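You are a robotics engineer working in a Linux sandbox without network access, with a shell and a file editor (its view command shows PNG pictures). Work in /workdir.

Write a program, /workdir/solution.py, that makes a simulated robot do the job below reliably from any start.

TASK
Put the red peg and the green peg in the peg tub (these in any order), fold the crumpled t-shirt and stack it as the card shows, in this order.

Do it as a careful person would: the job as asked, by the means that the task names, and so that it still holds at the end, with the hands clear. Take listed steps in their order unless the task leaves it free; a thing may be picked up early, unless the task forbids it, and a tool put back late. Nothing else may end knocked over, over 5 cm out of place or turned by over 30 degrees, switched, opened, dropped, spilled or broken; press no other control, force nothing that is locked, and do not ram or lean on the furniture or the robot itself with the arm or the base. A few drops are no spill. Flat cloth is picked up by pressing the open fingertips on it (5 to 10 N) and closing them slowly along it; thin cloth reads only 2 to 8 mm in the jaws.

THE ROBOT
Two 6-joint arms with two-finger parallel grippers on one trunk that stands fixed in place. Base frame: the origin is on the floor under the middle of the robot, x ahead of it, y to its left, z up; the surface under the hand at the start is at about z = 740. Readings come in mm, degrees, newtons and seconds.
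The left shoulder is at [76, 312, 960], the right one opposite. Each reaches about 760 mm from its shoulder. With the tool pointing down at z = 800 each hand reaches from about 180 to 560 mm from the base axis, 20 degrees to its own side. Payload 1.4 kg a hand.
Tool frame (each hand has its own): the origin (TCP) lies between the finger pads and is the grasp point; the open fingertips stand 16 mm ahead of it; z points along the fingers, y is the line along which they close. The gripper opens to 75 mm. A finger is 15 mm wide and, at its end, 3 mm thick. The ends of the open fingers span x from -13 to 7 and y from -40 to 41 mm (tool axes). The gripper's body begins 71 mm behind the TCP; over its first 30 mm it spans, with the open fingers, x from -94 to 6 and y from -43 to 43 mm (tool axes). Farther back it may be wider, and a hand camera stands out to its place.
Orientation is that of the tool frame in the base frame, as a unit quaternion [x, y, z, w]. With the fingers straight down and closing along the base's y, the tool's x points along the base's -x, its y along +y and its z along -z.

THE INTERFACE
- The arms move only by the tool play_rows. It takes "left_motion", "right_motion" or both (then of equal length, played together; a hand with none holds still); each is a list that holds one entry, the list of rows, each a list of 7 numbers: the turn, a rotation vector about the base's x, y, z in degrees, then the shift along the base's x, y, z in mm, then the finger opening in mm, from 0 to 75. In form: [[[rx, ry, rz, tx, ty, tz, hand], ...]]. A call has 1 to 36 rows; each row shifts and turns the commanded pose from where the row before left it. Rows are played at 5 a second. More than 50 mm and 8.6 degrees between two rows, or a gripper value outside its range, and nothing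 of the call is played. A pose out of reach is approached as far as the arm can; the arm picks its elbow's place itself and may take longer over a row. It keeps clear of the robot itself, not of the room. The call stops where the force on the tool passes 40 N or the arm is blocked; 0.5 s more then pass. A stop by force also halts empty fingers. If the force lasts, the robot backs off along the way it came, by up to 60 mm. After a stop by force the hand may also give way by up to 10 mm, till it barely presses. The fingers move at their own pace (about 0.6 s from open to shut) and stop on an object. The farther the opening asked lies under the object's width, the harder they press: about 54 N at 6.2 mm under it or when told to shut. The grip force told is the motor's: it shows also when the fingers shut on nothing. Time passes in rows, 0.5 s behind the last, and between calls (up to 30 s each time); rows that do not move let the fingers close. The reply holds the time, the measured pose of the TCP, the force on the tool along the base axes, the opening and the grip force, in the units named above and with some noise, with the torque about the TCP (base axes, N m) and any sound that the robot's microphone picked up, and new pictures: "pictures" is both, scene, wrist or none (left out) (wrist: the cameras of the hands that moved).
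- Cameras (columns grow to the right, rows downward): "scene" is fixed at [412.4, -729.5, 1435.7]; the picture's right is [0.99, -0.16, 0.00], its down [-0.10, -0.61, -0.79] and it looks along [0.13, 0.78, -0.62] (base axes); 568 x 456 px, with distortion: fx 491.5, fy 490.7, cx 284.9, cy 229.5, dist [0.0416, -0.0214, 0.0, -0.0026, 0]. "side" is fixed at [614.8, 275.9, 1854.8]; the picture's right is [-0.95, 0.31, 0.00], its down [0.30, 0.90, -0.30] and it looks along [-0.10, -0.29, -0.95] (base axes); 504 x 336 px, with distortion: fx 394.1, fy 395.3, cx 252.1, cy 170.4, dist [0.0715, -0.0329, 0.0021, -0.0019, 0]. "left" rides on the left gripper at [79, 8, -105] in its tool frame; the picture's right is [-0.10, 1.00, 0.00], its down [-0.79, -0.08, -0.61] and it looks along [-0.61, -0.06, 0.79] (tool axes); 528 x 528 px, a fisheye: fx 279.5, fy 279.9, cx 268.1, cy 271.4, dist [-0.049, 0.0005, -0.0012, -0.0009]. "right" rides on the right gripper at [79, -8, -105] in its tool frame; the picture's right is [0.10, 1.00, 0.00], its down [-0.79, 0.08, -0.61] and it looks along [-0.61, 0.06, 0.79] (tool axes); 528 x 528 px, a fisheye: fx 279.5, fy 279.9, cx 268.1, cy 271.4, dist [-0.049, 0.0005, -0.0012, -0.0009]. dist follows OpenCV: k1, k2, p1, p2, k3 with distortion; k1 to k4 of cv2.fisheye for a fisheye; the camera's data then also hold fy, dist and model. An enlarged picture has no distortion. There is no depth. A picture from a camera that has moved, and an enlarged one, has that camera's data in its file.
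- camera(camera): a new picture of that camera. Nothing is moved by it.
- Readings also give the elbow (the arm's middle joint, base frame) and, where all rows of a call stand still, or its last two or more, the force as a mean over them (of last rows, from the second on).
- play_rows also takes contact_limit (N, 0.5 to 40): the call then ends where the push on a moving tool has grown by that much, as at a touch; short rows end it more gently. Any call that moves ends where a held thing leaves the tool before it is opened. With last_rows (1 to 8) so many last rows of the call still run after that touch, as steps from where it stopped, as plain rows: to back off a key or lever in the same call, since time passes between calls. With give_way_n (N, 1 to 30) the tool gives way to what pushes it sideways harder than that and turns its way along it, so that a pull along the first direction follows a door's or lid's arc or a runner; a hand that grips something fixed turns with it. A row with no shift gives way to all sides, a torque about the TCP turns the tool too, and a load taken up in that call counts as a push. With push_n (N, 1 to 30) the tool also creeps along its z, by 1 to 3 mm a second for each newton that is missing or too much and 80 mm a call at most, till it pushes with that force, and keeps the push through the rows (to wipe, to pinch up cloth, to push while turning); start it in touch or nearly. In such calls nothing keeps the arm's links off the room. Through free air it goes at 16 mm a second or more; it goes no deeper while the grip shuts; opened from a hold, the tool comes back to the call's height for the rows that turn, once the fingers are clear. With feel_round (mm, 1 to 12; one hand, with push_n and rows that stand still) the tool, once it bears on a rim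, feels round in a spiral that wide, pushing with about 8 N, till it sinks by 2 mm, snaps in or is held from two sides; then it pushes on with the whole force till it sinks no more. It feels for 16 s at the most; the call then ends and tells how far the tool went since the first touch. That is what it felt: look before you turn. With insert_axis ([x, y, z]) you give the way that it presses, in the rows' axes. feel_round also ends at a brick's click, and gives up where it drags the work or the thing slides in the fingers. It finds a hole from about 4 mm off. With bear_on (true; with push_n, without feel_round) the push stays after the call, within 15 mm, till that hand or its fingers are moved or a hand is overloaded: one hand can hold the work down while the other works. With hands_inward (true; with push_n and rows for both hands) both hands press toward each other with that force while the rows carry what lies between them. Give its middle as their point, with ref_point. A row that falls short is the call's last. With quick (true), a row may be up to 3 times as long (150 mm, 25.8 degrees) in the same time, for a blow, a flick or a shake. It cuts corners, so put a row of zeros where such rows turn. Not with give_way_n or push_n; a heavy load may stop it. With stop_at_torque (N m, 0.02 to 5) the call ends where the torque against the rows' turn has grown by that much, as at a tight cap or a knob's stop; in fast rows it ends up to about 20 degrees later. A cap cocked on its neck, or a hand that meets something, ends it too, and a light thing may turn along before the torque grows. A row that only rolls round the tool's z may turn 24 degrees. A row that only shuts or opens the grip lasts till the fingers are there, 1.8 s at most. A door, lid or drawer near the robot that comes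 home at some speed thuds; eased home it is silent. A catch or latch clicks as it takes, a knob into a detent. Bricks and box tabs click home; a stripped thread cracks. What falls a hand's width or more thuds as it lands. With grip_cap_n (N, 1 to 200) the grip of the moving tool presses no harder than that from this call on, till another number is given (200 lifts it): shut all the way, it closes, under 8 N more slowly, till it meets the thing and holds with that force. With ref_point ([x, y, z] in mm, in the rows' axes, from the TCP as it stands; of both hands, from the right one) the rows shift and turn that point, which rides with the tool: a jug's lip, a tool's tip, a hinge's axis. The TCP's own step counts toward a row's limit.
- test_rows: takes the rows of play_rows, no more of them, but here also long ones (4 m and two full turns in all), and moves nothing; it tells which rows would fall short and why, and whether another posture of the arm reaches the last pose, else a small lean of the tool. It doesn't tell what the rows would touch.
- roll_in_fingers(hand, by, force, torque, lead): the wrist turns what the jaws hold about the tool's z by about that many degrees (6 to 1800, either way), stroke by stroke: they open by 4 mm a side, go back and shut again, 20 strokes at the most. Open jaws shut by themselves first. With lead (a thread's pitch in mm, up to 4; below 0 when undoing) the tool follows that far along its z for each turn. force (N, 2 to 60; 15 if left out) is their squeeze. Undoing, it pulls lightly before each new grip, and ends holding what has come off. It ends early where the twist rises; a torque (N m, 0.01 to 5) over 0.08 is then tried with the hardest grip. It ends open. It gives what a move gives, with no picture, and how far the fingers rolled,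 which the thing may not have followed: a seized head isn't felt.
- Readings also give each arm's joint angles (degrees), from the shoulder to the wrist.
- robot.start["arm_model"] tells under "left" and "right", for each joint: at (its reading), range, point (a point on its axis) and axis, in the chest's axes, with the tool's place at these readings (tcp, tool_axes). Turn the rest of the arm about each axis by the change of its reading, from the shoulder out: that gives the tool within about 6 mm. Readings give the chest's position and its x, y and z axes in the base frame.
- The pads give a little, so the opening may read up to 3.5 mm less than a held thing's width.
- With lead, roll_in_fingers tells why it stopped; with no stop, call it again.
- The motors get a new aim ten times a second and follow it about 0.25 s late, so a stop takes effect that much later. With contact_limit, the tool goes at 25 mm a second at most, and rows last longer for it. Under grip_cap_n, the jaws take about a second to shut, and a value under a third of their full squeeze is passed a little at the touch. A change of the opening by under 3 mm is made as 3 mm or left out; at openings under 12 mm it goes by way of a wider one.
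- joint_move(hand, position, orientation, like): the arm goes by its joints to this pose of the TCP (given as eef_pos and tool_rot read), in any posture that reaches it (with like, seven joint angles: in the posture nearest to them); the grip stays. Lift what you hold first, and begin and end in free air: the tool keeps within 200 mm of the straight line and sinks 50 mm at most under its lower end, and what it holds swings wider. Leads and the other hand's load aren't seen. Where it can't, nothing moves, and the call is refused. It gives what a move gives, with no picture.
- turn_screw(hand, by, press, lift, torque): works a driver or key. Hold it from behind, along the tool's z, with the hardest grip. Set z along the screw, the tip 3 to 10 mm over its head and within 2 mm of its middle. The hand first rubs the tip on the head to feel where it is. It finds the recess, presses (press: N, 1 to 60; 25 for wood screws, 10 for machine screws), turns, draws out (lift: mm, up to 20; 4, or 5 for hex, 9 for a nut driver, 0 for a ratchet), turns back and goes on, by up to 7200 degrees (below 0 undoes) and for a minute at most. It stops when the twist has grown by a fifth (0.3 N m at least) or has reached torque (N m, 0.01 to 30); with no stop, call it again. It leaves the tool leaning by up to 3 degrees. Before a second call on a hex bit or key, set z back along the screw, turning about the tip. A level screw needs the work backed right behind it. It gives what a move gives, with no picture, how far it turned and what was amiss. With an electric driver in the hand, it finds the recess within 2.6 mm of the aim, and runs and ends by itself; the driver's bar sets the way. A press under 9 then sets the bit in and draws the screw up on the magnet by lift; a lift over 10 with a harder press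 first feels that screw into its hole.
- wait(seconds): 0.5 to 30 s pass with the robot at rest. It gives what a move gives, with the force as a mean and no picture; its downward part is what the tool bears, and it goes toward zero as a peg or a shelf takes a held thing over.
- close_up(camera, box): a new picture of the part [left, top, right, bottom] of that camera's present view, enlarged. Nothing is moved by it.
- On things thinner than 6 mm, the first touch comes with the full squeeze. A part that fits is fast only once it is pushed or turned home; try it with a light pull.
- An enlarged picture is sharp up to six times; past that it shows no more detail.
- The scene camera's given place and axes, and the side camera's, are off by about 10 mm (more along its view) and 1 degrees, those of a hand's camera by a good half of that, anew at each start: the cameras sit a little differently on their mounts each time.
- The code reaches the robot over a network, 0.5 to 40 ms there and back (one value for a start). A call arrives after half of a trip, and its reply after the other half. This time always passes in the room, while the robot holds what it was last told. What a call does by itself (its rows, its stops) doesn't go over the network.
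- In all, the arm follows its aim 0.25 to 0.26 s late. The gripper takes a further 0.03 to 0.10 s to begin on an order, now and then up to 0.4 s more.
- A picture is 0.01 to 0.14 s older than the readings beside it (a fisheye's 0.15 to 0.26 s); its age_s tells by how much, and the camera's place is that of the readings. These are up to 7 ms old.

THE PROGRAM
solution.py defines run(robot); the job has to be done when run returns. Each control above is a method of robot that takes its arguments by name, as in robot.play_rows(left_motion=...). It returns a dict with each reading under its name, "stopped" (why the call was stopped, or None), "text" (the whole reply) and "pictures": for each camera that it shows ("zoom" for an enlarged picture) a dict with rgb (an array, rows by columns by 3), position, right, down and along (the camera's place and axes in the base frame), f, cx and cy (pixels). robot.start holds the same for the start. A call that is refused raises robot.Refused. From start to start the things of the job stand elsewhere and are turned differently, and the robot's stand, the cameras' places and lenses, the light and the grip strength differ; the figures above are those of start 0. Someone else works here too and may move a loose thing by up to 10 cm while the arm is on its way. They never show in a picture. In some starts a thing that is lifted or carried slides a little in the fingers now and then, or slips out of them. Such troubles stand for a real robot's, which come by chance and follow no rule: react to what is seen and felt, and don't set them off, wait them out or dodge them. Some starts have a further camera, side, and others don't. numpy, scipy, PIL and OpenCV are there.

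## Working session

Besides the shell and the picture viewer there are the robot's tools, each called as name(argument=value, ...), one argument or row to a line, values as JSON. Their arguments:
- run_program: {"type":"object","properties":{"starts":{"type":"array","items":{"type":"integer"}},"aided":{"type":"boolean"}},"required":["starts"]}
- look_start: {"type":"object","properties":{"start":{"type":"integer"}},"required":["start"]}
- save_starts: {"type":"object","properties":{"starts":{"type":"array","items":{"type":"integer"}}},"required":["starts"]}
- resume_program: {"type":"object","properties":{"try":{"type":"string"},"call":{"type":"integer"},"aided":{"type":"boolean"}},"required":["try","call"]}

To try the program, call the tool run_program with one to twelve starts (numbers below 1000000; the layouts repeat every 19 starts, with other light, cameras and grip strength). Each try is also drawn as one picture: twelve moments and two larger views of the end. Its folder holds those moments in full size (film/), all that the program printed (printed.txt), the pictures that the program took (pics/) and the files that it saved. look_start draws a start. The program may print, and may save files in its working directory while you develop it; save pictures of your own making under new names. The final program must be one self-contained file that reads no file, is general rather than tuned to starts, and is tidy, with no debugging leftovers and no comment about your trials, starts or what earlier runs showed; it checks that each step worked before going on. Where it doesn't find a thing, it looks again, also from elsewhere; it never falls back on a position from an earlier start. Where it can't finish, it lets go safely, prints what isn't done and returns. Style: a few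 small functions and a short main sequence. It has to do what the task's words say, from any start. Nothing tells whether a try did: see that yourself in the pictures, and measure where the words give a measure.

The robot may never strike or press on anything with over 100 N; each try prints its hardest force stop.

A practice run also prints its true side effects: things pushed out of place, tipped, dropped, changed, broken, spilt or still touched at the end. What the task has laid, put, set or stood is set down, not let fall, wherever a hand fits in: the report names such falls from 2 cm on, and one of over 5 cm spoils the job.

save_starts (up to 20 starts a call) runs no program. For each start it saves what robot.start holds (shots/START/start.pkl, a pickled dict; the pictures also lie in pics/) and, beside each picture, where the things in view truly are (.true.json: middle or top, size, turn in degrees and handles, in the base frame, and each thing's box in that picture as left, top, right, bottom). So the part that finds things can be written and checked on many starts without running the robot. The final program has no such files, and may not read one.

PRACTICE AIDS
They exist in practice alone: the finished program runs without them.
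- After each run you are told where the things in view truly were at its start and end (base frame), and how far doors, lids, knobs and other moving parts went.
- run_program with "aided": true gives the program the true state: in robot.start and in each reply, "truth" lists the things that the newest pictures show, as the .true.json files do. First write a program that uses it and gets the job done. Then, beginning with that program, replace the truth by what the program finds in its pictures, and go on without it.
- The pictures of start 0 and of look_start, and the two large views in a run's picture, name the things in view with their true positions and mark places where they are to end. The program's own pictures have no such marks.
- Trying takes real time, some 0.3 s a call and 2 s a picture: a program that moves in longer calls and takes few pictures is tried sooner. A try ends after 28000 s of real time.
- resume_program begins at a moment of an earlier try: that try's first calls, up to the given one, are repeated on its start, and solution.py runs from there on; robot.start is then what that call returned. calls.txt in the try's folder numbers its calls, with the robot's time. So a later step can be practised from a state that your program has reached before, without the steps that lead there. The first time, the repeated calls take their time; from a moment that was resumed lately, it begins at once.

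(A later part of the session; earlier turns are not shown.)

View /workdir/my/scene0.png

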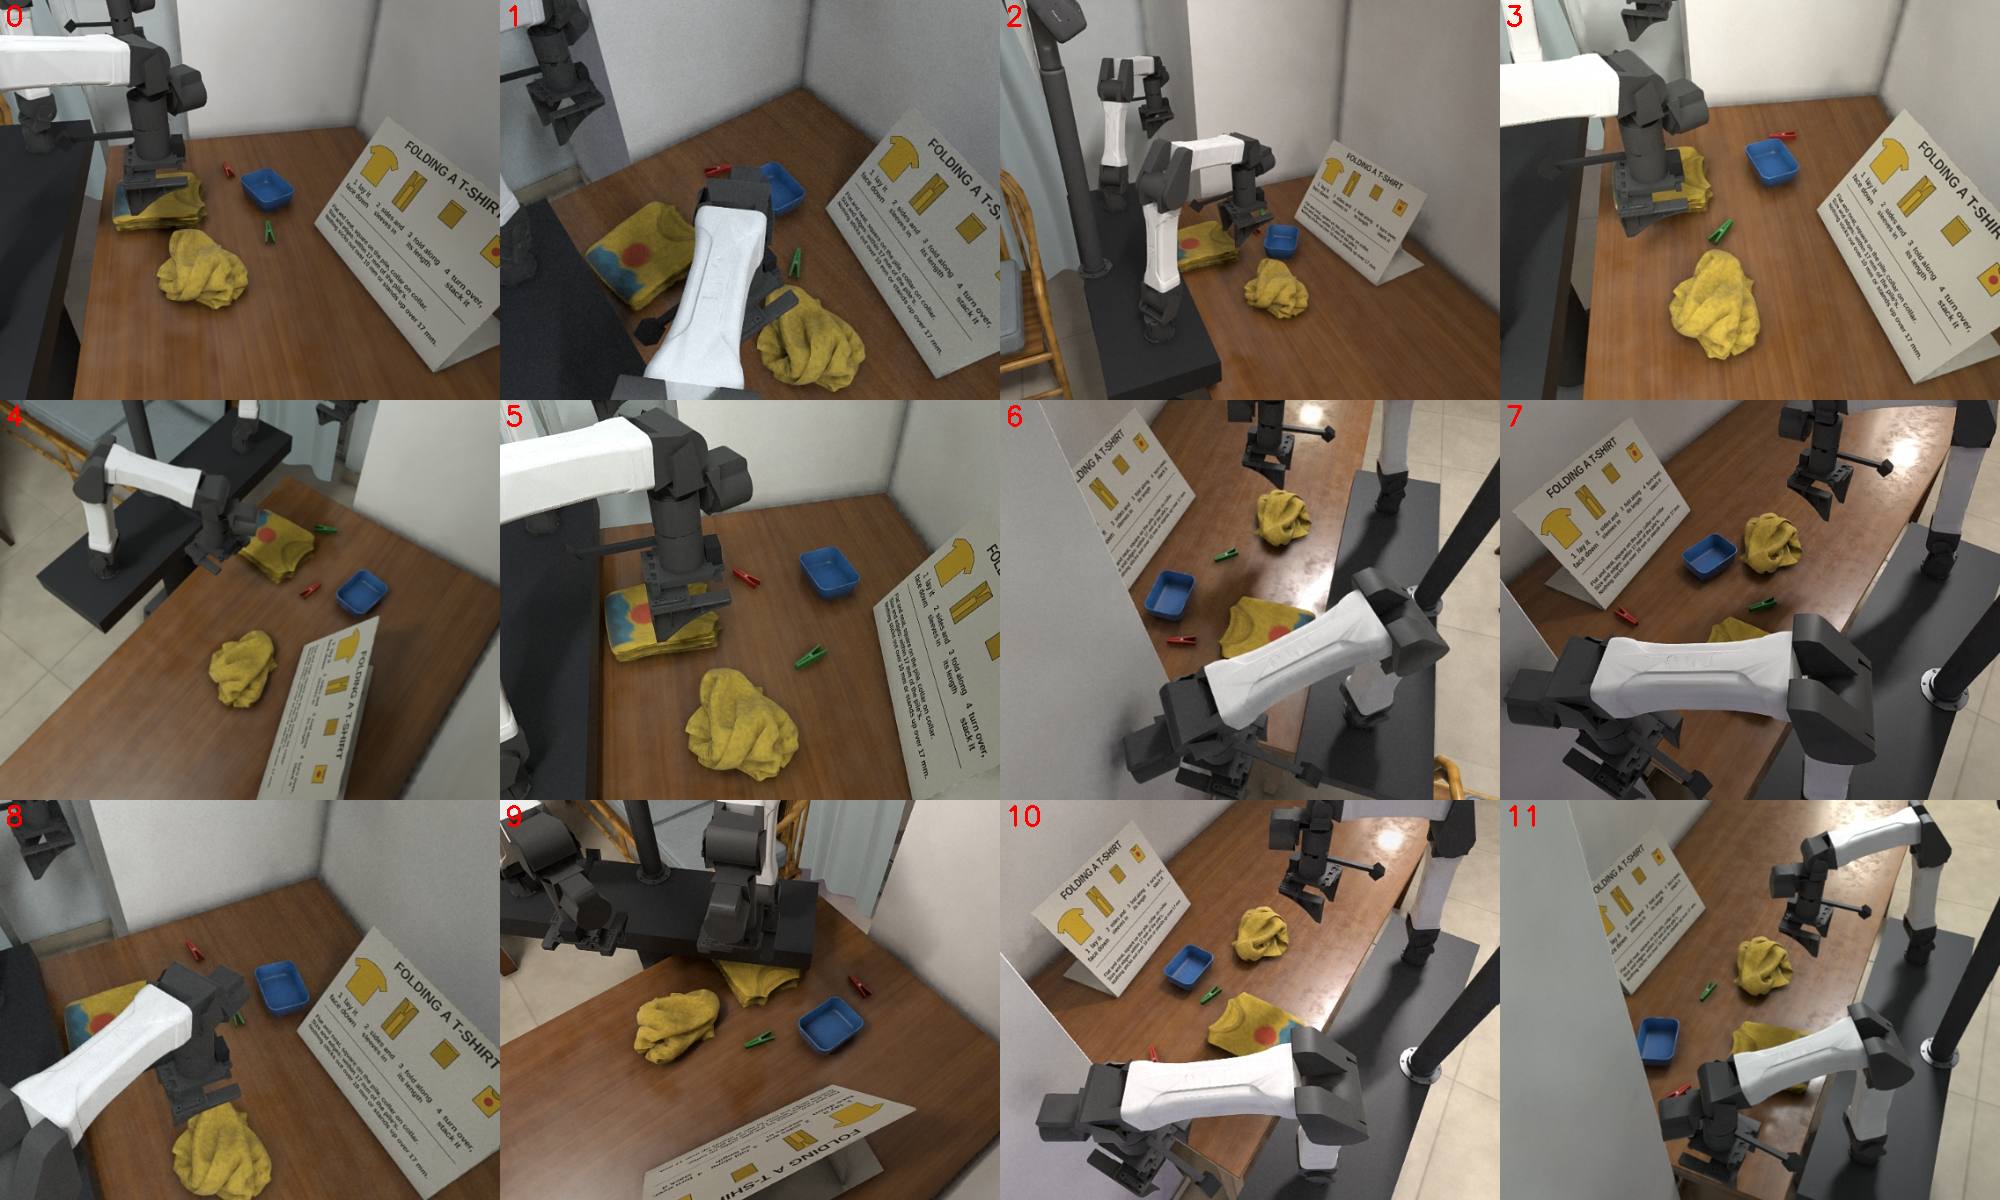

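View /workdir/my/scene1.png

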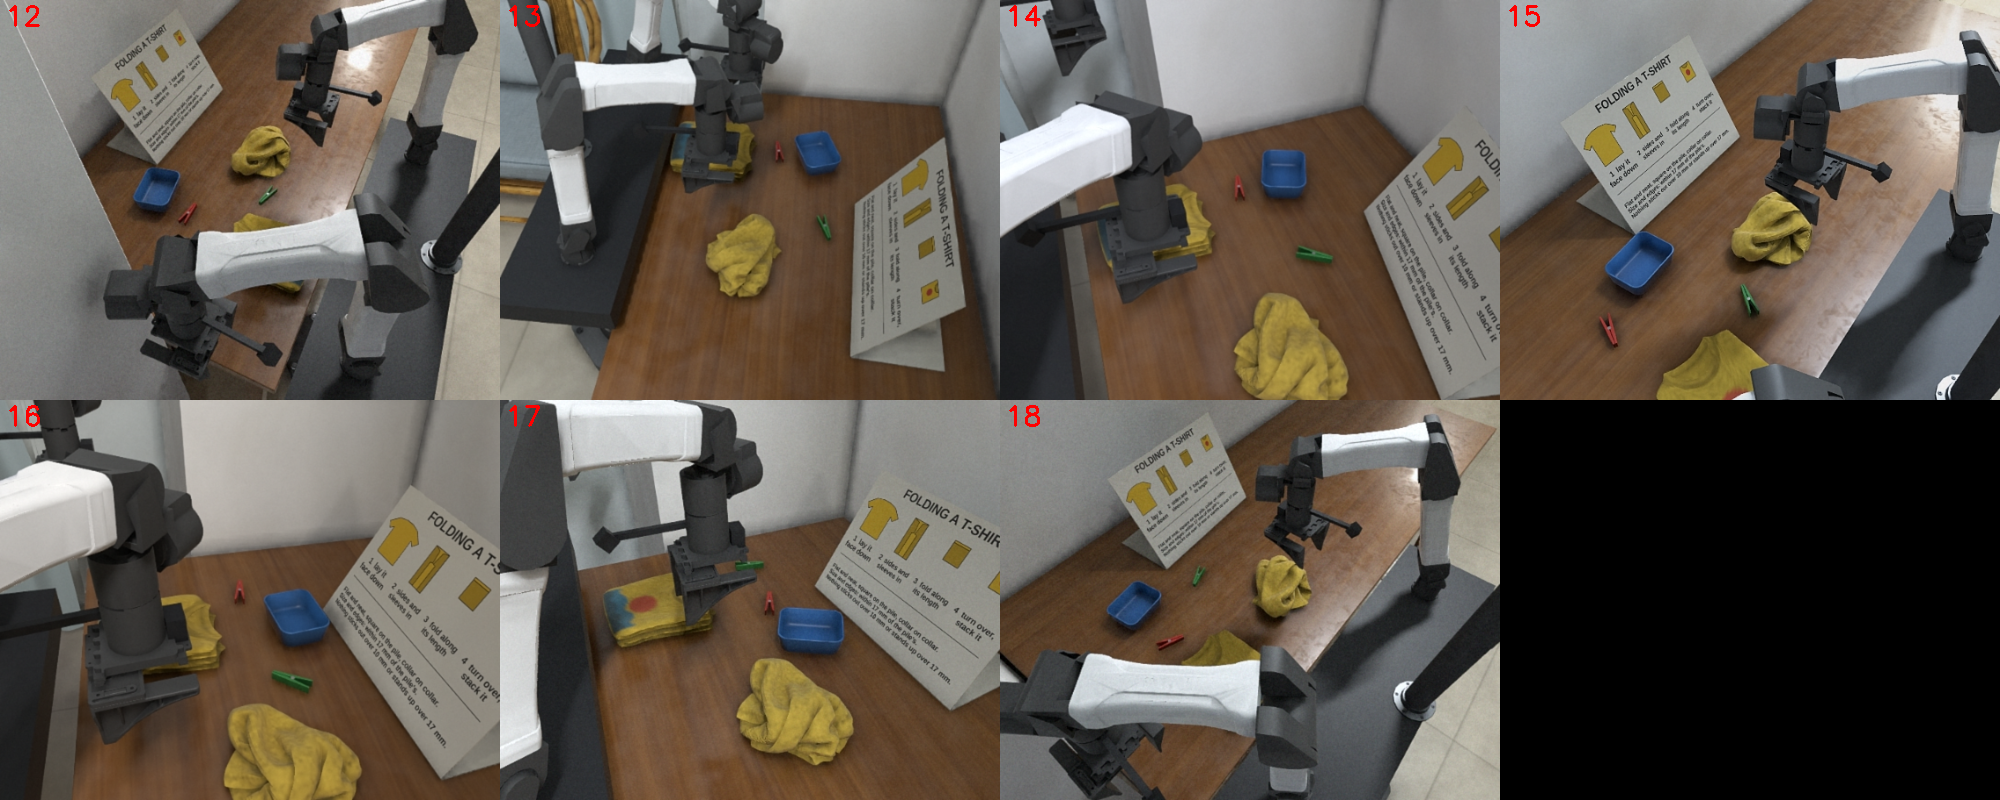

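View /workdir/my/side0.png

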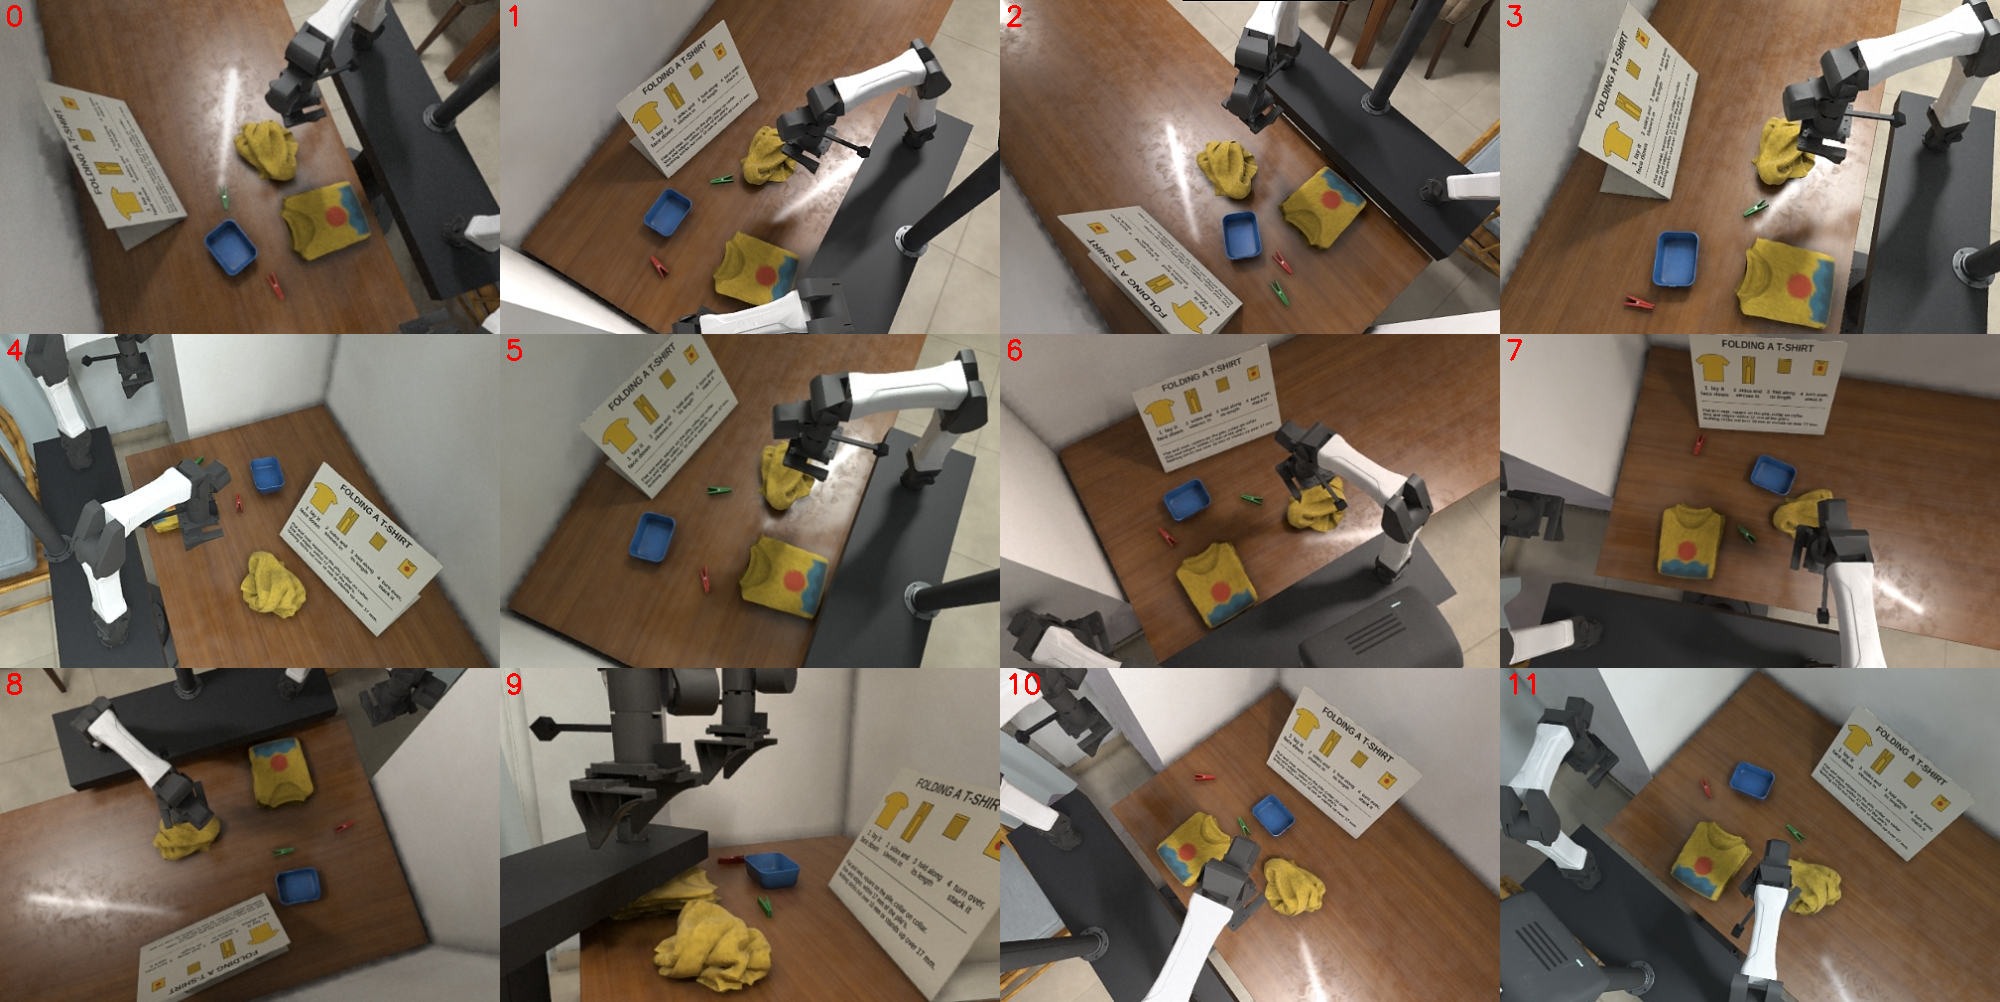

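```bash
cd /workdir; cat > my/tab.py <<'E'
import json,glob,pickle,numpy as np
for i in range(19):
    th={}
    for f in glob.glob(f'shots/{i}/pics/*.true.json'):
        for t in json.load(open(f))['things']:
            k=t['name']+('_top' if 'top' in t else '')
            if 'folded' in k: k+=str(int(t['centre'][2]>t['foot_top_z'][0]+0 and 0))+str(t['centre'][2])
            th[k]=t
    d=pickle.load(open(f'shots/{i}/start.pkl','rb'))
    print('==',i,'L',d['left_eef_pos'],'R',d['right_eef_pos'],'chest',d['chest position'],list(d['pictures']))
    for k,t in sorted(th.items()):
        if k.endswith('_top'): continue
        if k=='yellow t-shirt': print('   shirt',t['centre'],t['own_corners'],t['neck'],t['lies_open'],t['top_z'])
        else: print('  ',k,t['centre'],t['size'],t['yaw'])
E
python3 my/tab.py
```

```text
== 0 L [252.9, 479.5, 976.0] R [318.0, -101.3, 976.3] chest [-0.1, 0.0, 960.0] ['scene', 'right', 'left', 'side']
   folded yellow t-shirt0750.0 [348.0, 145.0, 750.0] [189.0, 229.0, 21.0] -93.0
   folded yellow t-shirt0771.0 [338.0, 155.0, 771.0] [189.0, 229.0, 21.0] -91.0
   green peg [588.0, 2.0, 747.0] [72.0, 21.0, 15.0] -97.0
   peg tub [612.0, 145.0, 762.0] [130.0, 100.0, 45.0] -69.0
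   red peg [528.0, 279.0, 747.0] [72.0, 21.0, 15.0] -81.0
   shirt [423.0, -103.0, 768.0] [[411.0, -158.0, 741.0], [335.0, -71.0, 742.0], [332.0, -78.0, 742.0], [473.0, -118.0, 741.0]] [469.0, -44.0, 745.0] 0.19 821.0
== 1 L [226.0, 505.5, 970.0] R [268.3, -51.6, 975.9] chest [0.0, 0.2, 960.1] ['scene', 'right', 'left', 'side']
   folded yellow t-shirt0750.0 [303.0, 264.0, 750.0] [189.0, 229.0, 21.0] -83.0
   folded yellow t-shirt0771.0 [289.0, 263.0, 771.0] [189.0, 229.0, 21.0] -81.0
   green peg [524.0, 64.0, 747.0] [72.0, 21.0, 15.0] -139.0
   red peg [544.0, 384.0, 747.0] [72.0, 21.0, 15.0] 161.0
   shirt [431.0, -85.0, 768.0] [[399.0, -131.0, 741.0], [363.0, -20.0, 742.0], [358.0, -26.0, 742.0], [472.0, -118.0, 741.0]] [497.0, -49.0, 745.0] 0.19 821.0
== 2 L [238.6, 592.1, 973.3] R [295.0, -152.8, 977.2] chest [0.1, 0.1, 959.9] ['scene', 'right', 'left', 'side']
   folded yellow t-shirt0750.0 [293.0, 118.0, 750.0] [189.0, 229.0, 21.0] -90.0
   folded yellow t-shirt0771.0 [280.0, 123.0, 771.0] [189.0, 229.0, 21.0] -87.0
   green peg [539.0, 221.0, 747.0] [72.0, 21.0, 15.0] -96.0
   peg tub [523.0, 34.0, 762.0] [130.0, 100.0, 45.0] -121.0
   red peg [480.0, 167.0, 747.0] [72.0, 21.0, 15.0] -90.0
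   shirt [417.0, -168.0, 768.0] [[378.0, -209.0, 741.0], [358.0, -96.0, 742.0], [352.0, -100.0, 742.0], [452.0, -206.0, 741.0]] [487.0, -141.0, 745.0] 0.19 821.0
== 3 L [312.7, 410.9, 1006.6] R [298.9, -148.1, 977.0] chest [-0.0, -0.2, 960.1] ['scene', 'right', 'left', 'side']
   folded yellow t-shirt0750.0 [349.0, 125.0, 750.0] [189.0, 229.0, 21.0] -89.0
   folded yellow t-shirt0771.0 [336.0, 130.0, 771.0] [189.0, 229.0, 21.0] -87.0
   green peg [460.0, -35.0, 747.0] [72.0, 21.0, 15.0] -133.0
   red peg [661.0, 269.0, 747.0] [72.0, 21.0, 15.0] 1.0
   shirt [430.0, -224.0, 768.0] [[395.0, -268.0, 741.0], [365.0, -157.0, 742.0], [359.0, -162.0, 742.0], [469.0, -259.0, 741.0]] [497.0, -191.0, 745.0] 0.19 821.0
== 4 L [267.1, 457.7, 978.2] R [298.7, -147.5, 976.6] chest [-0.1, -0.1, 960.0] ['scene', 'right', 'left', 'side']
   folded yellow t-shirt0750.0 [340.0, 96.0, 750.0] [189.0, 229.0, 21.0] -94.0
   folded yellow t-shirt0771.0 [330.0, 106.0, 771.0] [189.0, 229.0, 21.0] -91.0
   green peg [422.0, 256.0, 747.0] [72.0, 21.0, 15.0] -151.0
   red peg [512.0, 42.0, 747.0] [72.0, 21.0, 15.0] -105.0
   shirt [508.0, -284.0, 768.0] [[485.0, -335.0, 741.0], [429.0, -234.0, 742.0], [425.0, -240.0, 742.0], [555.0, -308.0, 741.0]] [566.0, -236.0, 745.0] 0.19 821.0
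== 5 L [215.8, 495.8, 1012.7] R [290.1, -167.3, 1015.1] chest [-0.2, -0.1, 959.9] ['scene', 'right', 'left', 'side']
   folded yellow t-shirt0750.0 [296.0, 66.0, 750.0] [189.0, 229.0, 21.0] -88.0
   folded yellow t-shirt0771.0 [283.0, 70.0, 771.0] [189.0, 229.0, 21.0] -85.0
   green peg [555.0, -94.0, 747.0] [72.0, 21.0, 15.0] 26.0
   red peg [478.0, 160.0, 747.0] [72.0, 21.0, 15.0] -53.0
   shirt [395.0, -221.0, 768.0] [[379.0, -275.0, 741.0], [310.0, -182.0, 742.0], [306.0, -189.0, 742.0], [444.0, -239.0, 741.0]] [445.0, -165.0, 745.0] 0.19 821.0
== 6 L [225.9, 490.3, 966.8] R [337.1, -205.4, 976.4] chest [0.0, 0.1, 960.0] ['scene', 'right', 'left', 'side']
   folded yellow t-shirt0750.0 [298.0, 123.0, 750.0] [189.0, 229.0, 21.0] -91.0
   folded yellow t-shirt0771.0 [287.0, 130.0, 771.0] [189.0, 229.0, 21.0] -89.0
   green peg [468.0, -95.0, 747.0] [72.0, 21.0, 15.0] -135.0
   peg tub [558.0, 88.0, 762.0] [130.0, 100.0, 45.0] -90.0
   red peg [491.0, 198.0, 747.0] [72.0, 21.0, 15.0] -164.0
   shirt [350.0, -276.0, 768.0] [[327.0, -327.0, 741.0], [270.0, -227.0, 742.0], [266.0, -233.0, 742.0], [396.0, -300.0, 741.0]] [406.0, -227.0, 745.0] 0.19 821.0
== 7 L [287.6, 419.7, 976.5] R [315.7, -237.2, 977.1] chest [0.1, -0.1, 960.0] ['scene', 'right', 'left', 'side']
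   folded yellow t-shirt0750.0 [352.0, 104.0, 750.0] [189.0, 229.0, 21.0] -89.0
   folded yellow t-shirt0771.0 [339.0, 109.0, 771.0] [189.0, 229.0, 21.0] -86.0
   green peg [392.0, -62.0, 747.0] [72.0, 21.0, 15.0] -124.0
   peg tub [588.0, -114.0, 762.0] [130.0, 100.0, 45.0] -103.0
   red peg [656.0, 147.0, 747.0] [72.0, 21.0, 15.0] -7.0
   shirt [483.0, -253.0, 768.0] [[471.0, -308.0, 741.0], [395.0, -222.0, 742.0], [392.0, -229.0, 742.0], [533.0, -267.0, 741.0]] [528.0, -193.0, 745.0] 0.19 821.0
== 8 L [234.4, 487.6, 1019.5] R [320.1, -98.8, 976.5] chest [0.0, -0.1, 960.0] ['scene', 'right', 'left', 'side']
   folded yellow t-shirt0750.0 [295.0, 194.0, 750.0] [189.0, 229.0, 21.0] -97.0
   folded yellow t-shirt0771.0 [285.0, 207.0, 771.0] [189.0, 229.0, 21.0] -95.0
   green peg [534.0, 137.0, 747.0] [72.0, 21.0, 15.0] -96.0
   red peg [514.0, 354.0, 747.0] [72.0, 21.0, 15.0] -82.0
   shirt [383.0, -155.0, 768.0] [[352.0, -201.0, 741.0], [315.0, -92.0, 742.0], [309.0, -97.0, 742.0], [424.0, -187.0, 741.0]] [449.0, -118.0, 745.0] 0.19 821.0
== 9 L [264.1, 291.3, 1011.4] R [272.5, 8.7, 977.1] chest [0.1, -0.1, 960.1] ['scene', 'right', 'left', 'side']
   folded yellow t-shirt0750.0 [141.0, 297.0, 750.0] [189.0, 229.0, 21.0] -49.0
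   folded yellow t-shirt0771.0 [127.0, 297.0, 771.0] [189.0, 229.0, 21.0] -46.0
   folding card [625.0, 385.0, 873.0] [420.0, 193.0, 265.0] -57.0
   green peg [348.0, 335.0, 747.0] [72.0, 21.0, 15.0] 124.0
   peg tub [297.0, 492.0, 762.0] [130.0, 100.0, 45.0] -45.0
   red peg [158.0, 562.0, 747.0] [72.0, 21.0, 15.0] 39.0
   shirt [342.0, 133.0, 768.0] [[353.0, 78.0, 741.0], [248.0, 127.0, 742.0], [249.0, 119.0, 742.0], [394.0, 140.0, 741.0]] [360.0, 206.0, 745.0] 0.19 821.0
== 10 L [272.5, 443.7, 977.5] R [288.3, -168.8, 1031.7] chest [-0.0, 0.2, 960.0] ['scene', 'right', 'left', 'side']
   folded yellow t-shirt0750.0 [347.0, 55.0, 750.0] [189.0, 229.0, 21.0] -92.0
   folded yellow t-shirt0771.0 [336.0, 64.0, 771.0] [189.0, 229.0, 21.0] -90.0
   green peg [508.0, 20.0, 747.0] [72.0, 21.0, 15.0] -102.0
   peg tub [606.0, -23.0, 762.0] [130.0, 100.0, 45.0] -90.0
   red peg [519.0, 255.0, 747.0] [72.0, 21.0, 15.0] 139.0
   shirt [498.0, -250.0, 768.0] [[475.0, -301.0, 741.0], [420.0, -199.0, 742.0], [415.0, -206.0, 742.0], [544.0, -275.0, 741.0]] [556.0, -202.0, 745.0] 0.19 821.0
== 11 L [263.6, 464.7, 976.0] R [299.5, -142.1, 976.7] chest [0.1, 0.1, 959.9] ['scene', 'right', 'left', 'side']
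   folded yellow t-shirt0750.0 [352.0, 92.0, 750.0] [189.0, 229.0, 21.0] -84.0
   folded yellow t-shirt0771.0 [338.0, 93.0, 771.0] [189.0, 229.0, 21.0] -81.0
   green peg [583.0, -59.0, 747.0] [72.0, 21.0, 15.0] -95.0
   red peg [514.0, 268.0, 747.0] [72.0, 21.0, 15.0] 62.0
   shirt [472.0, -200.0, 768.0] [[454.0, -253.0, 741.0], [389.0, -158.0, 742.0], [385.0, -165.0, 742.0], [521.0, -220.0, 741.0]] [525.0, -147.0, 745.0] 0.19 821.0
== 12 L [285.9, 421.9, 978.2] R [292.5, -160.4, 976.8] chest [-0.0, -0.1, 959.8] ['scene', 'right', 'left', 'side']
   folded yellow t-shirt0750.0 [344.0, 88.0, 750.0] [189.0, 229.0, 21.0] -88.0
   folded yellow t-shirt0771.0 [330.0, 93.0, 771.0] [189.0, 229.0, 21.0] -86.0
   green peg [407.0, -87.0, 747.0] [72.0, 21.0, 15.0] -104.0
   red peg [578.0, 63.0, 747.0] [72.0, 21.0, 15.0] 88.0
   shirt [485.0, -233.0, 768.0] [[442.0, -269.0, 741.0], [435.0, -154.0, 742.0], [428.0, -157.0, 742.0], [516.0, -274.0, 741.0]] [558.0, -213.0, 745.0] 0.19 821.0
== 13 L [314.0, 116.8, 977.5] R [287.3, -169.3, 998.7] chest [0.0, 0.2, 960.2] ['scene', 'right', 'left', 'side']
   folded yellow t-shirt0750.0 [289.0, 140.0, 750.0] [189.0, 229.0, 21.0] -92.0
   folded yellow t-shirt0771.0 [278.0, 148.0, 771.0] [189.0, 229.0, 21.0] -89.0
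   green peg [591.0, -87.0, 747.0] [72.0, 21.0, 15.0] 108.0
   peg tub [564.0, 155.0, 762.0] [130.0, 100.0, 45.0] -69.0
   red peg [458.0, 167.0, 747.0] [72.0, 21.0, 15.0] -80.0
   shirt [398.0, -207.0, 768.0] [[356.0, -245.0, 741.0], [347.0, -129.0, 742.0], [340.0, -133.0, 742.0], [430.0, -249.0, 741.0]] [471.0, -187.0, 745.0] 0.19 821.0
== 14 L [242.7, 484.6, 1025.9] R [266.5, -60.3, 976.3] chest [-0.0, 0.0, 960.1] ['scene', 'right', 'left', 'side']
   folded yellow t-shirt0750.0 [347.0, 208.0, 750.0] [189.0, 229.0, 21.0] -91.0
   folded yellow t-shirt0771.0 [336.0, 216.0, 771.0] [189.0, 229.0, 21.0] -89.0
   green peg [620.0, 32.0, 747.0] [72.0, 21.0, 15.0] 142.0
   red peg [543.0, 275.0, 747.0] [72.0, 21.0, 15.0] -105.0
   shirt [484.0, -160.0, 768.0] [[450.0, -205.0, 741.0], [418.0, -94.0, 742.0], [412.0, -99.0, 742.0], [524.0, -194.0, 741.0]] [551.0, -126.0, 745.0] 0.19 821.0
== 15 L [212.7, 499.5, 977.3] R [302.2, -141.1, 976.8] chest [-0.0, 0.2, 960.1] ['scene', 'right', 'left', 'side']
   folded yellow t-shirt0750.0 [304.0, 161.0, 750.0] [189.0, 229.0, 21.0] -101.0
   folded yellow t-shirt0771.0 [295.0, 176.0, 771.0] [189.0, 229.0, 21.0] -98.0
   green peg [383.0, -14.0, 747.0] [72.0, 21.0, 15.0] 146.0
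   peg tub [617.0, 52.0, 762.0] [130.0, 100.0, 45.0] -87.0
   red peg [566.0, 199.0, 747.0] [72.0, 21.0, 15.0] -28.0
   shirt [438.0, -199.0, 768.0] [[401.0, -241.0, 741.0], [377.0, -128.0, 742.0], [371.0, -133.0, 742.0], [475.0, -236.0, 741.0]] [507.0, -170.0, 745.0] 0.19 821.0
== 16 L [171.9, 536.3, 979.1] R [272.5, 16.6, 975.5] chest [0.0, 0.1, 960.1] ['scene', 'right', 'left', 'side']
   folded yellow t-shirt0750.0 [348.0, 375.0, 750.0] [189.0, 229.0, 21.0] -89.0
   folded yellow t-shirt0771.0 [335.0, 381.0, 771.0] [189.0, 229.0, 21.0] -87.0
   green peg [550.0, 220.0, 747.0] [72.0, 21.0, 15.0] -38.0
   red peg [516.0, 502.0, 747.0] [72.0, 21.0, 15.0] -102.0
   shirt [496.0, 47.0, 768.0] [[495.0, -10.0, 741.0], [404.0, 62.0, 742.0], [402.0, 55.0, 742.0], [548.0, 42.0, 741.0]] [531.0, 113.0, 745.0] 0.19 821.0
== 17 L [201.5, 505.8, 975.9] R [317.2, -101.6, 976.4] chest [-0.1, -0.0, 960.1] ['scene', 'right', 'left', 'side']
   folded yellow t-shirt0750.0 [324.0, 173.0, 750.0] [189.0, 229.0, 21.0] -91.0
   folded yellow t-shirt0771.0 [313.0, 180.0, 771.0] [189.0, 229.0, 21.0] -88.0
   green peg [567.0, 277.0, 747.0] [72.0, 21.0, 15.0] 164.0
   peg tub [583.0, -26.0, 762.0] [130.0, 100.0, 45.0] -28.0
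   red peg [552.0, 112.0, 747.0] [72.0, 21.0, 15.0] -114.0
   shirt [463.0, -197.0, 768.0] [[438.0, -247.0, 741.0], [386.0, -144.0, 742.0], [382.0, -150.0, 742.0], [508.0, -224.0, 741.0]] [523.0, -152.0, 745.0] 0.19 821.0
== 18 L [256.6, 467.4, 1026.3] R [314.3, -110.9, 976.5] chest [-0.1, 0.0, 960.1] ['scene', 'right', 'left', 'side']
   folded yellow t-shirt0750.0 [347.0, 161.0, 750.0] [189.0, 229.0, 21.0] -93.0
   folded yellow t-shirt0771.0 [337.0, 170.0, 771.0] [189.0, 229.0, 21.0] -91.0
   green peg [620.0, -22.0, 747.0] [72.0, 21.0, 15.0] -67.0
   red peg [522.0, 191.0, 747.0] [72.0, 21.0, 15.0] 64.0
   shirt [403.0, -144.0, 768.0] [[401.0, -200.0, 741.0], [311.0, -127.0, 742.0], [309.0, -134.0, 742.0], [455.0, -149.0, 741.0]] [438.0, -77.0, 745.0] 0.19 821.0
```

```bash
cd /workdir; cat > solution.py <<'E'
import numpy as np, time, os, sys
def run(robot):
    print(os.getcwd(), sys.version, os.cpu_count())
    print(robot.start.get('truth'))
    r=robot.close_up(camera='side', box=[180,0,350,120])
    print(r['text'])
    print({k:(v if k!='rgb' else v.shape) for k,v in r['pictures']['zoom'].items()})
    r=robot.close_up(camera='side', box=[130,150,250,260])
    r=robot.close_up(camera='scene', box=[250,90,380,220])
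    r=robot.close_up(camera='right', box=[150,120,380,330])
    print({k:(v if k!='rgb' else v.shape) for k,v in r['pictures']['zoom'].items()})
    r=robot.close_up(camera='left', box=[0,120,200,330])
    print(r['text'])
    print(r.get('truth'))
    print([m for m in dir(robot) if not m.startswith('_')])
E
```

```text
(no output)
```

run_program(
  starts=[7],
  aided=true,
)

```text
start 7: the program ran to its end; ended at 0 s after 5 calls; force stops 0; side effects: none; picture: runs/002_start7/film.png
truly, at the start (base frame, mm): red peg middle [656.0, 147.0, 747.0], turned -7.0 degrees; peg tub top [588.0, -114.0, 744.0], turned -103.0 degrees; green peg middle [392.0, -62.0, 747.0], turned -124.0 degrees; yellow t-shirt middle [483.0, -253.0, 768.0], its own corners (two of the hem, then the upper outer ends) [[471.0, -308.0, 741.0], [395.0, -222.0, 742.0], [392.0, -229.0, 742.0], [533.0, -267.0, 741.0]], the middle of its top edge [528.0, -193.0, 745.0], 19% lying open; peg tub middle [588.0, -114.0, 762.0], turned -103.0 degrees; folded yellow t-shirt middle [339.0, 109.0, 771.0], turned -86.0 degrees; folded yellow t-shirt middle [352.0, 104.0, 750.0], turned -89.0 degrees
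truly, at the end (base frame, mm): red peg middle [656.0, 147.0, 747.0], turned -7.0 degrees; peg tub top [588.0, -114.0, 744.0], turned -103.0 degrees; green peg middle [392.0, -62.0, 747.0], turned -124.0 degrees; yellow t-shirt middle [483.0, -253.0, 768.0], its own corners (two of the hem, then the upper outer ends) [[471.0, -308.0, 741.0], [395.0, -222.0, 742.0], [392.0, -229.0, 742.0], [533.0, -267.0, 741.0]], the middle of its top edge [528.0, -193.0, 745.0], 19% lying open; peg tub middle [588.0, -114.0, 762.0], turned -103.0 degrees; folded yellow t-shirt middle [339.0, 109.0, 771.0], turned -86.0 degrees; folded yellow t-shirt middle [352.0, 104.0, 750.0], turned -89.0 degrees
140.0, 777.0], [390.0, -276.0, 749.0], [526.0, -344.0, 769.0], [571.0, -269.0, 763.0]], 'top_z': 821.0, 'own_corners': [[471.0, -308.0, 741.0], [395.0, -222.0, 742.0], [392.0, -229.0, 742.0], [533.0, -267.0, 741.0]], 'lies_open': 0.19, 'neck': [528.0, -193.0, 745.0]}, {'name': 'peg tub', 'centre': [588.0, -114.0, 762.0], 'size': [130.0, 100.0, 45.0], 'yaw': -103.0, 'tilt': 0, 'foot_top_z': [740.0, 785.0]}, {'name': 'folded yellow t-shirt', 'centre': [339.0, 109.0, 771.0], 'size': [189.0, 229.0, 21.0], 'yaw': -86.0, 'tilt': 0, 'foot_top_z': [761.0, 782.0]}, {'name': 'folded yellow t-shirt', 'centre': [352.0, 104.0, 750.0], 'size': [189.0, 229.0, 21.0], 'yaw': -89.0, 'tilt': 0, 'foot_top_z': [738.0, 762.0]}]
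2.82 times; it has an f, cx and cy of its own
{'position': array([ 316.7,  -82.5, 1779.8]), 'right': array([ 0.1706, -0.9853,  0.    ]), 'down': array([-0.9721, -0.1683, -0.1631]), 'along': array([ 0.1607,  0.0278, -0.9866]), 'f': 908.2, 'cx': 215.6, 'cy': 472.8, 'age_s': 0.14, 'rgb': (332, 504, 3)}
{'position': array([ 236. , -245. , 1081.2]), 'right': array([-0.0965,  0.9953,  0.0058]), 'down': array([0.786 , 0.0726, 0.6141]), 'along': array([ 0.6108,  0.0638, -0.7893]), 'f': 521.3, 'cx': 272.2, 'cy': 378.3, 'age_s': 0.2, 'rgb': (528, 528, 3)}
0.75 times; it has an f, cx and cy of its own
[{'name': 'red peg', 'centre': [656.0, 147.0, 747.0], 'size': [72.0, 21.0, 15.0], 'yaw': -7.0, 'tilt': 0, 'foot_top_z': [740.0, 755.0]}, {'name': 'peg tub', 'top': [588.0, -114.0, 744.0], 'size': [112.0, 82.0], 'yaw': -103.0}, {'name': 'green peg', 'centre': [392.0, -62.0, 747.0], 'size': [72.0, 21.0, 15.0], 'yaw': -124.0, 'tilt': 0, 'foot_top_z': [740.0, 755.0]}, {'name': 'yellow t-shirt', 'centre': [483.0, -253.0, 768.0], 'corners': [[437.0, -140.0, 777.0], [390.0, -276.0, 749.0], [526.0, -344.0, 769.0], [571.0, -269.0, 763.0]], 'top_z': 821.0, 'own_corners': [[471.0, -308.0, 741.0], [395.0, -222.0, 742.0], [392.0, -229.0, 742.0], [533.0, -267.0, 741.0]], 'lies_open': 0.19, 'neck': [528.0, -193.0, 745.0]}, {'name': 'peg tub', 'centre': [588.0, -114.0, 762.0], 'size': [130.0, 100.0, 45.0], 'yaw': -103.0, 'tilt': 0, 'foot_top_z': [740.0, 785.0]}, {'name': 'folded yellow t-shirt', 'centre': [339.0, 109.0, 771.0], 'size': [189.0, 229.0, 21.0], 'yaw': -86.0, 'tilt': 0, 'foot_top_z': [761.0, 782.0]}, {'name': 'folded yellow t-shirt', 'centre': [352.0, 104.0, 750.0], 'size': [189.0, 229.0, 21.0], 'yaw': -89.0, 'tilt': 0, 'foot_top_z': [738.0, 762.0]}]
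['Refused', 'start']
```

```bash
cd /workdir; ls -R runs | head -60; head -c 600 runs/002_start7/printed.txt; cat runs/002_start7/calls.txt; python3 -c "
import cv2,glob,numpy as np
fs=sorted(glob.glob('runs/002_start7/pics/*zoom*.png'))
ims=[cv2.imread(f) for f in fs]
print([i.shape for i in ims])
c=np.zeros((1100,1700,3),np.uint8)
pos=[(0,0),(0,540),(0,1100),(560,0),(560,600)]
for i,(y,x) in zip(ims,pos): c[y:y+i.shape[0],x:x+i.shape[1]]=i
cv2.imwrite('my/a.png',c)
"
```

```text
runs:
002_start7

runs/002_start7:
calls.txt
film
film.png
pics
printed.txt
solution.py

runs/002_start7/film:
00_0s.png
01_0s.png
02_0s.png
03_0s.png
04_0s.png
05_0s.png
06_0s.png
07_0s.png
08_0s.png
09_0s.png
10_0s.png
11_0s.png

runs/002_start7/pics:
000_left.json
000_left.png
000_right.json
000_right.png
000_scene.json
000_scene.png
000_side.json
000_side.png
001_zoom.json
001_zoom.png
002_zoom.json
002_zoom.png
003_zoom.json
003_zoom.png
004_zoom.json
004_zoom.png
005_zoom.json
005_zoom.png
/workdir/runs/002_start7 3.13.15 (main, Aug  5 2026, 12:25:43) [GCC 15.3.0] 2
[{'name': 'red peg', 'centre': [656.0, 147.0, 747.0], 'size': [72.0, 21.0, 15.0], 'yaw': -7.0, 'tilt': 0, 'foot_top_z': [740.0, 755.0]}, {'name': 'peg tub', 'top': [588.0, -114.0, 744.0], 'size': [112.0, 82.0], 'yaw': -103.0}, {'name': 'green peg', 'centre': [392.0, -62.0, 747.0], 'size': [72.0, 21.0, 15.0], 'yaw': -124.0, 'tilt': 0, 'foot_top_z': [740.0, 755.0]}, {'name': 'yellow t-shirt', 'centre': [483.0, -253.0, 768.0], 'corners': [[437.0, -140.0, 777.0], [390.0, -276.0, 749.0], [526.0, -344.0, 769.0], [571.0, -21 0.1 s close_up
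2 0.1 s close_up
3 0.1 s close_up
4 0.1 s close_up
5 0.1 s close_up
[(332, 504, 3), (332, 504, 3), (453, 568, 3), (528, 528, 3), (528, 528, 3)]
```

View /workdir/my/a.png

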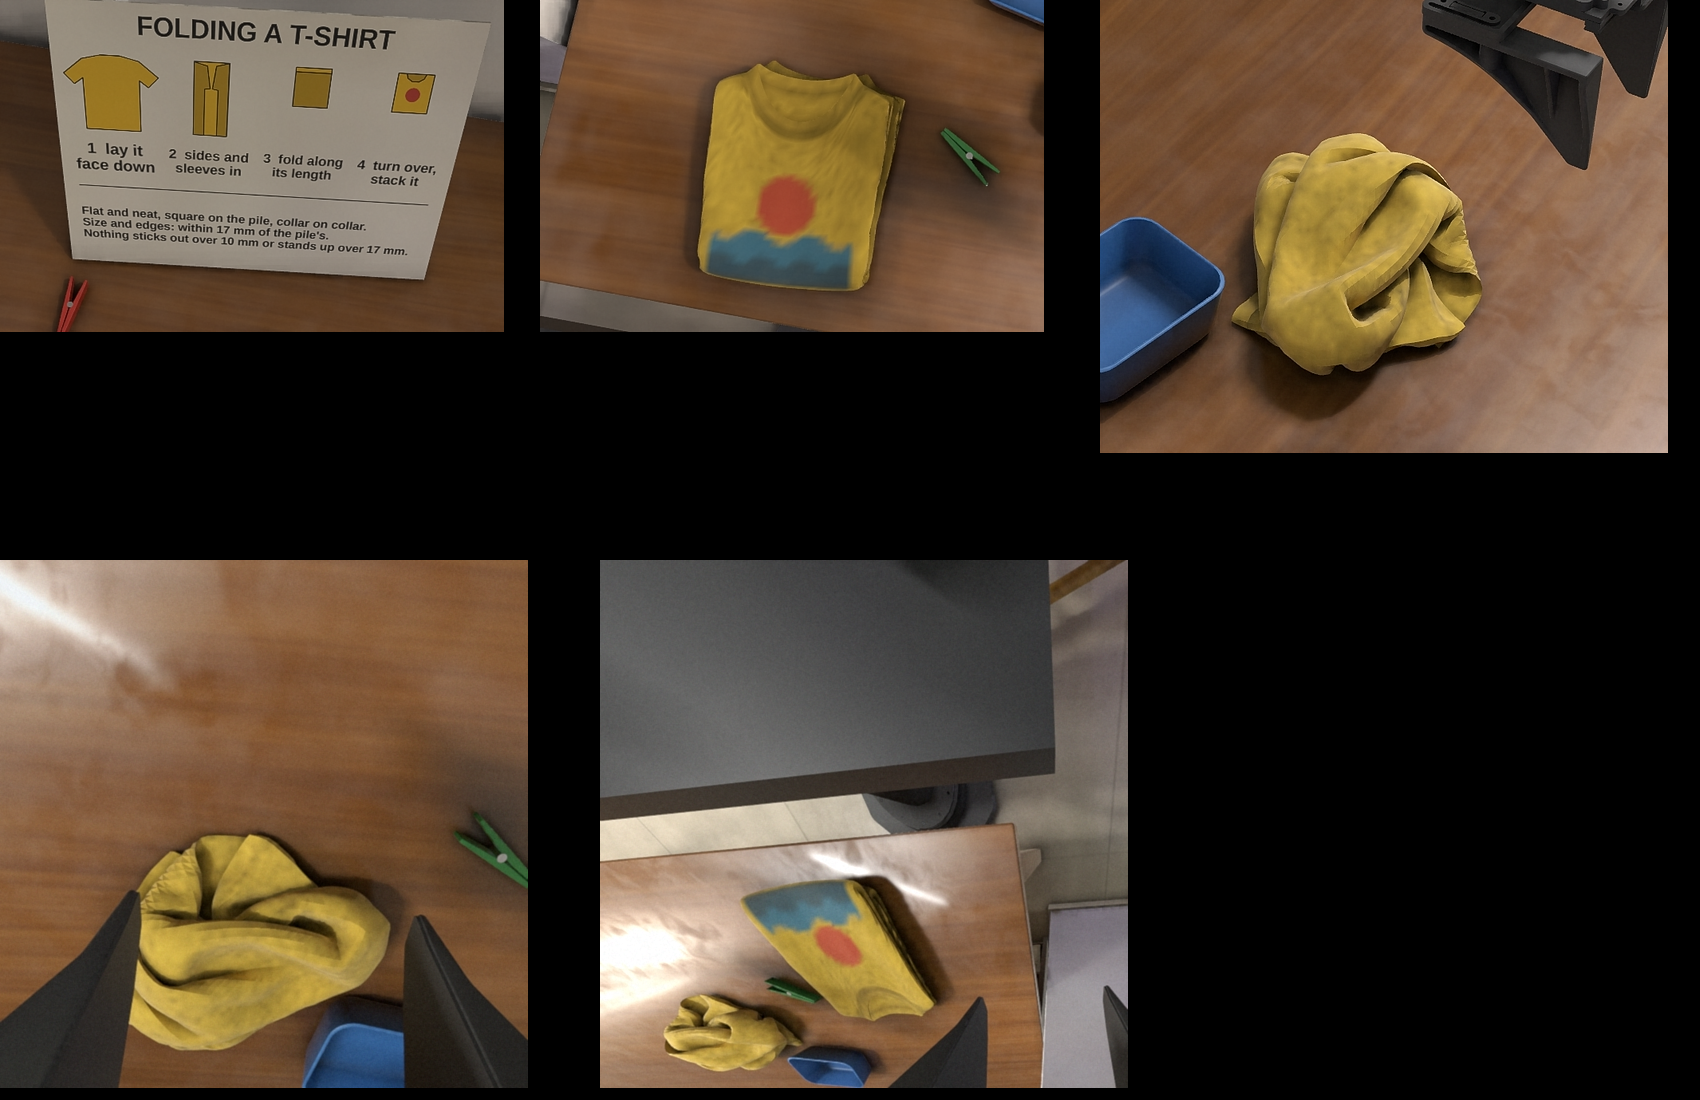

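```bash
cd /workdir; which gcc cc g++ clang tcc as ld rustc go; python3 -c "import numba" ; python3 -c "import torch"; python3 -c "import matplotlib"; lscpu | grep -E "Model name|Flags" | cut -c1-900; python3 -m pip list 2>/dev/null | head; ls $(python3 -c "import numpy,os;print(os.path.dirname(os.path.dirname(numpy.__file__)))")
cat > solution.py <<'E'
import numpy as np, time
from scipy.spatial.transform import Rotation as Rot
def run(robot):
    def show(tag,r,t0):
        print(tag, 'real %.1f'%(time.time()-t0), 't',r['time_s'], r['right_eef_pos'], np.round(Rot.from_quat(r['right_tool_rot']).as_rotvec(degrees=True),1), 'F',r['right_force'], 'w',r['right_grip_width'],r['right_finger_force'], r['stopped'])
    def play(tag,rows,**k):
        t0=time.time(); r=robot.play_rows(right_motion=[rows],**k); show(tag,r,t0); return r
    show('start',robot.start,time.time())
    for i in range(3): r=play('zero',[[0,0,0,0,0,0,75]])
    print(r['text'])
    r=play('x+50',[[0,0,0,25,0,0,75]]*2)
    r=play('zero',[[0,0,0,0,0,0,75]])
    r=play('x-50',[[0,0,0,-25,0,0,75]]*2)
    r=play('zero',[[0,0,0,0,0,0,75]])
    r=play('z-50',[[0,0,0,0,0,-25,75]]*2)
    r=play('zero',[[0,0,0,0,0,0,75]])
    r=play('z+50',[[0,0,0,0,0,25,75]]*2)
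    r=play('zero',[[0,0,0,0,0,0,75]])
    for i in range(4): r=play('y+2',[[0,0,0,0,2,0,75]])
    p=np.array(r['right_eef_pos'])
    d=(np.array([470,-250,860])-p)/6
    r=play('over',[[0,0,0,*d,60]]*6,pictures='both')
    r=play('down',[[0,0,0,0,0,-10,60]]*7,pictures='wrist')
    r=play('shut',[[0,0,0,0,0,0,0]]*3,pictures='wrist')
    print(r['text'])
    r=play('up',[[0,0,0,-8,0,30,0]]*12,pictures='both')
    print(r['text'], r['truth'])
    t0=time.time(); r=robot.camera(camera='side'); print(time.time()-t0)
    t0=time.time(); r=robot.camera(camera='left'); print(time.time()-t0, r['text'])
    t0=time.time(); r=robot.wait(seconds=3); print(time.time()-t0, r['text'])
E
```

```text
OpenGL
PIL
__pycache__
absl
absl_py-2.2.2.dist-info
etils
etils-1.12.0.dist-info
fsspec
fsspec-2024.12.0.dist-info
glfw
glfw-2.10.0.dist-info
importlib_resources
importlib_resources-6.4.4.dist-info
mujoco
mujoco-3.10.0.dist-info
mujoco.libs
numpy
numpy-2.3.5.dist-info
numpy.libs
pillow-12.3.0.dist-info
pillow.libs
pyopengl-3.1.10.dist-info
scipy
scipy-1.16.1.dist-info
scipy.libs
typing_extensions-4.15.0.dist-info
typing_extensions.py
zipp
zipp-3.21.0.dist-infowhich: no gcc in (/usr/local/sbin:/usr/local/bin:/usr/sbin:/usr/bin:/sbin:/bin)
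which: no cc in (/usr/local/sbin:/usr/local/bin:/usr/sbin:/usr/bin:/sbin:/bin)
which: no g++ in (/usr/local/sbin:/usr/local/bin:/usr/sbin:/usr/bin:/sbin:/bin)
which: no clang in (/usr/local/sbin:/usr/local/bin:/usr/sbin:/usr/bin:/sbin:/bin)
which: no tcc in (/usr/local/sbin:/usr/local/bin:/usr/sbin:/usr/bin:/sbin:/bin)
which: no as in (/usr/local/sbin:/usr/local/bin:/usr/sbin:/usr/bin:/sbin:/bin)
which: no ld in (/usr/local/sbin:/usr/local/bin:/usr/sbin:/usr/bin:/sbin:/bin)
which: no rustc in (/usr/local/sbin:/usr/local/bin:/usr/sbin:/usr/bin:/sbin:/bin)
which: no go in (/usr/local/sbin:/usr/local/bin:/usr/sbin:/usr/bin:/sbin:/bin)
Traceback (most recent call last):
  File "<string>", line 1, in <module>
    import numba
ModuleNotFoundError: No module named 'numba'
Traceback (most recent call last):
  File "<string>", line 1, in <module>
    import torch
ModuleNotFoundError: No module named 'torch'
Traceback (most recent call last):
  File "<string>", line 1, in <module>
    import matplotlib
ModuleNotFoundError: No module named 'matplotlib'
bash: lscpu: command not found
```

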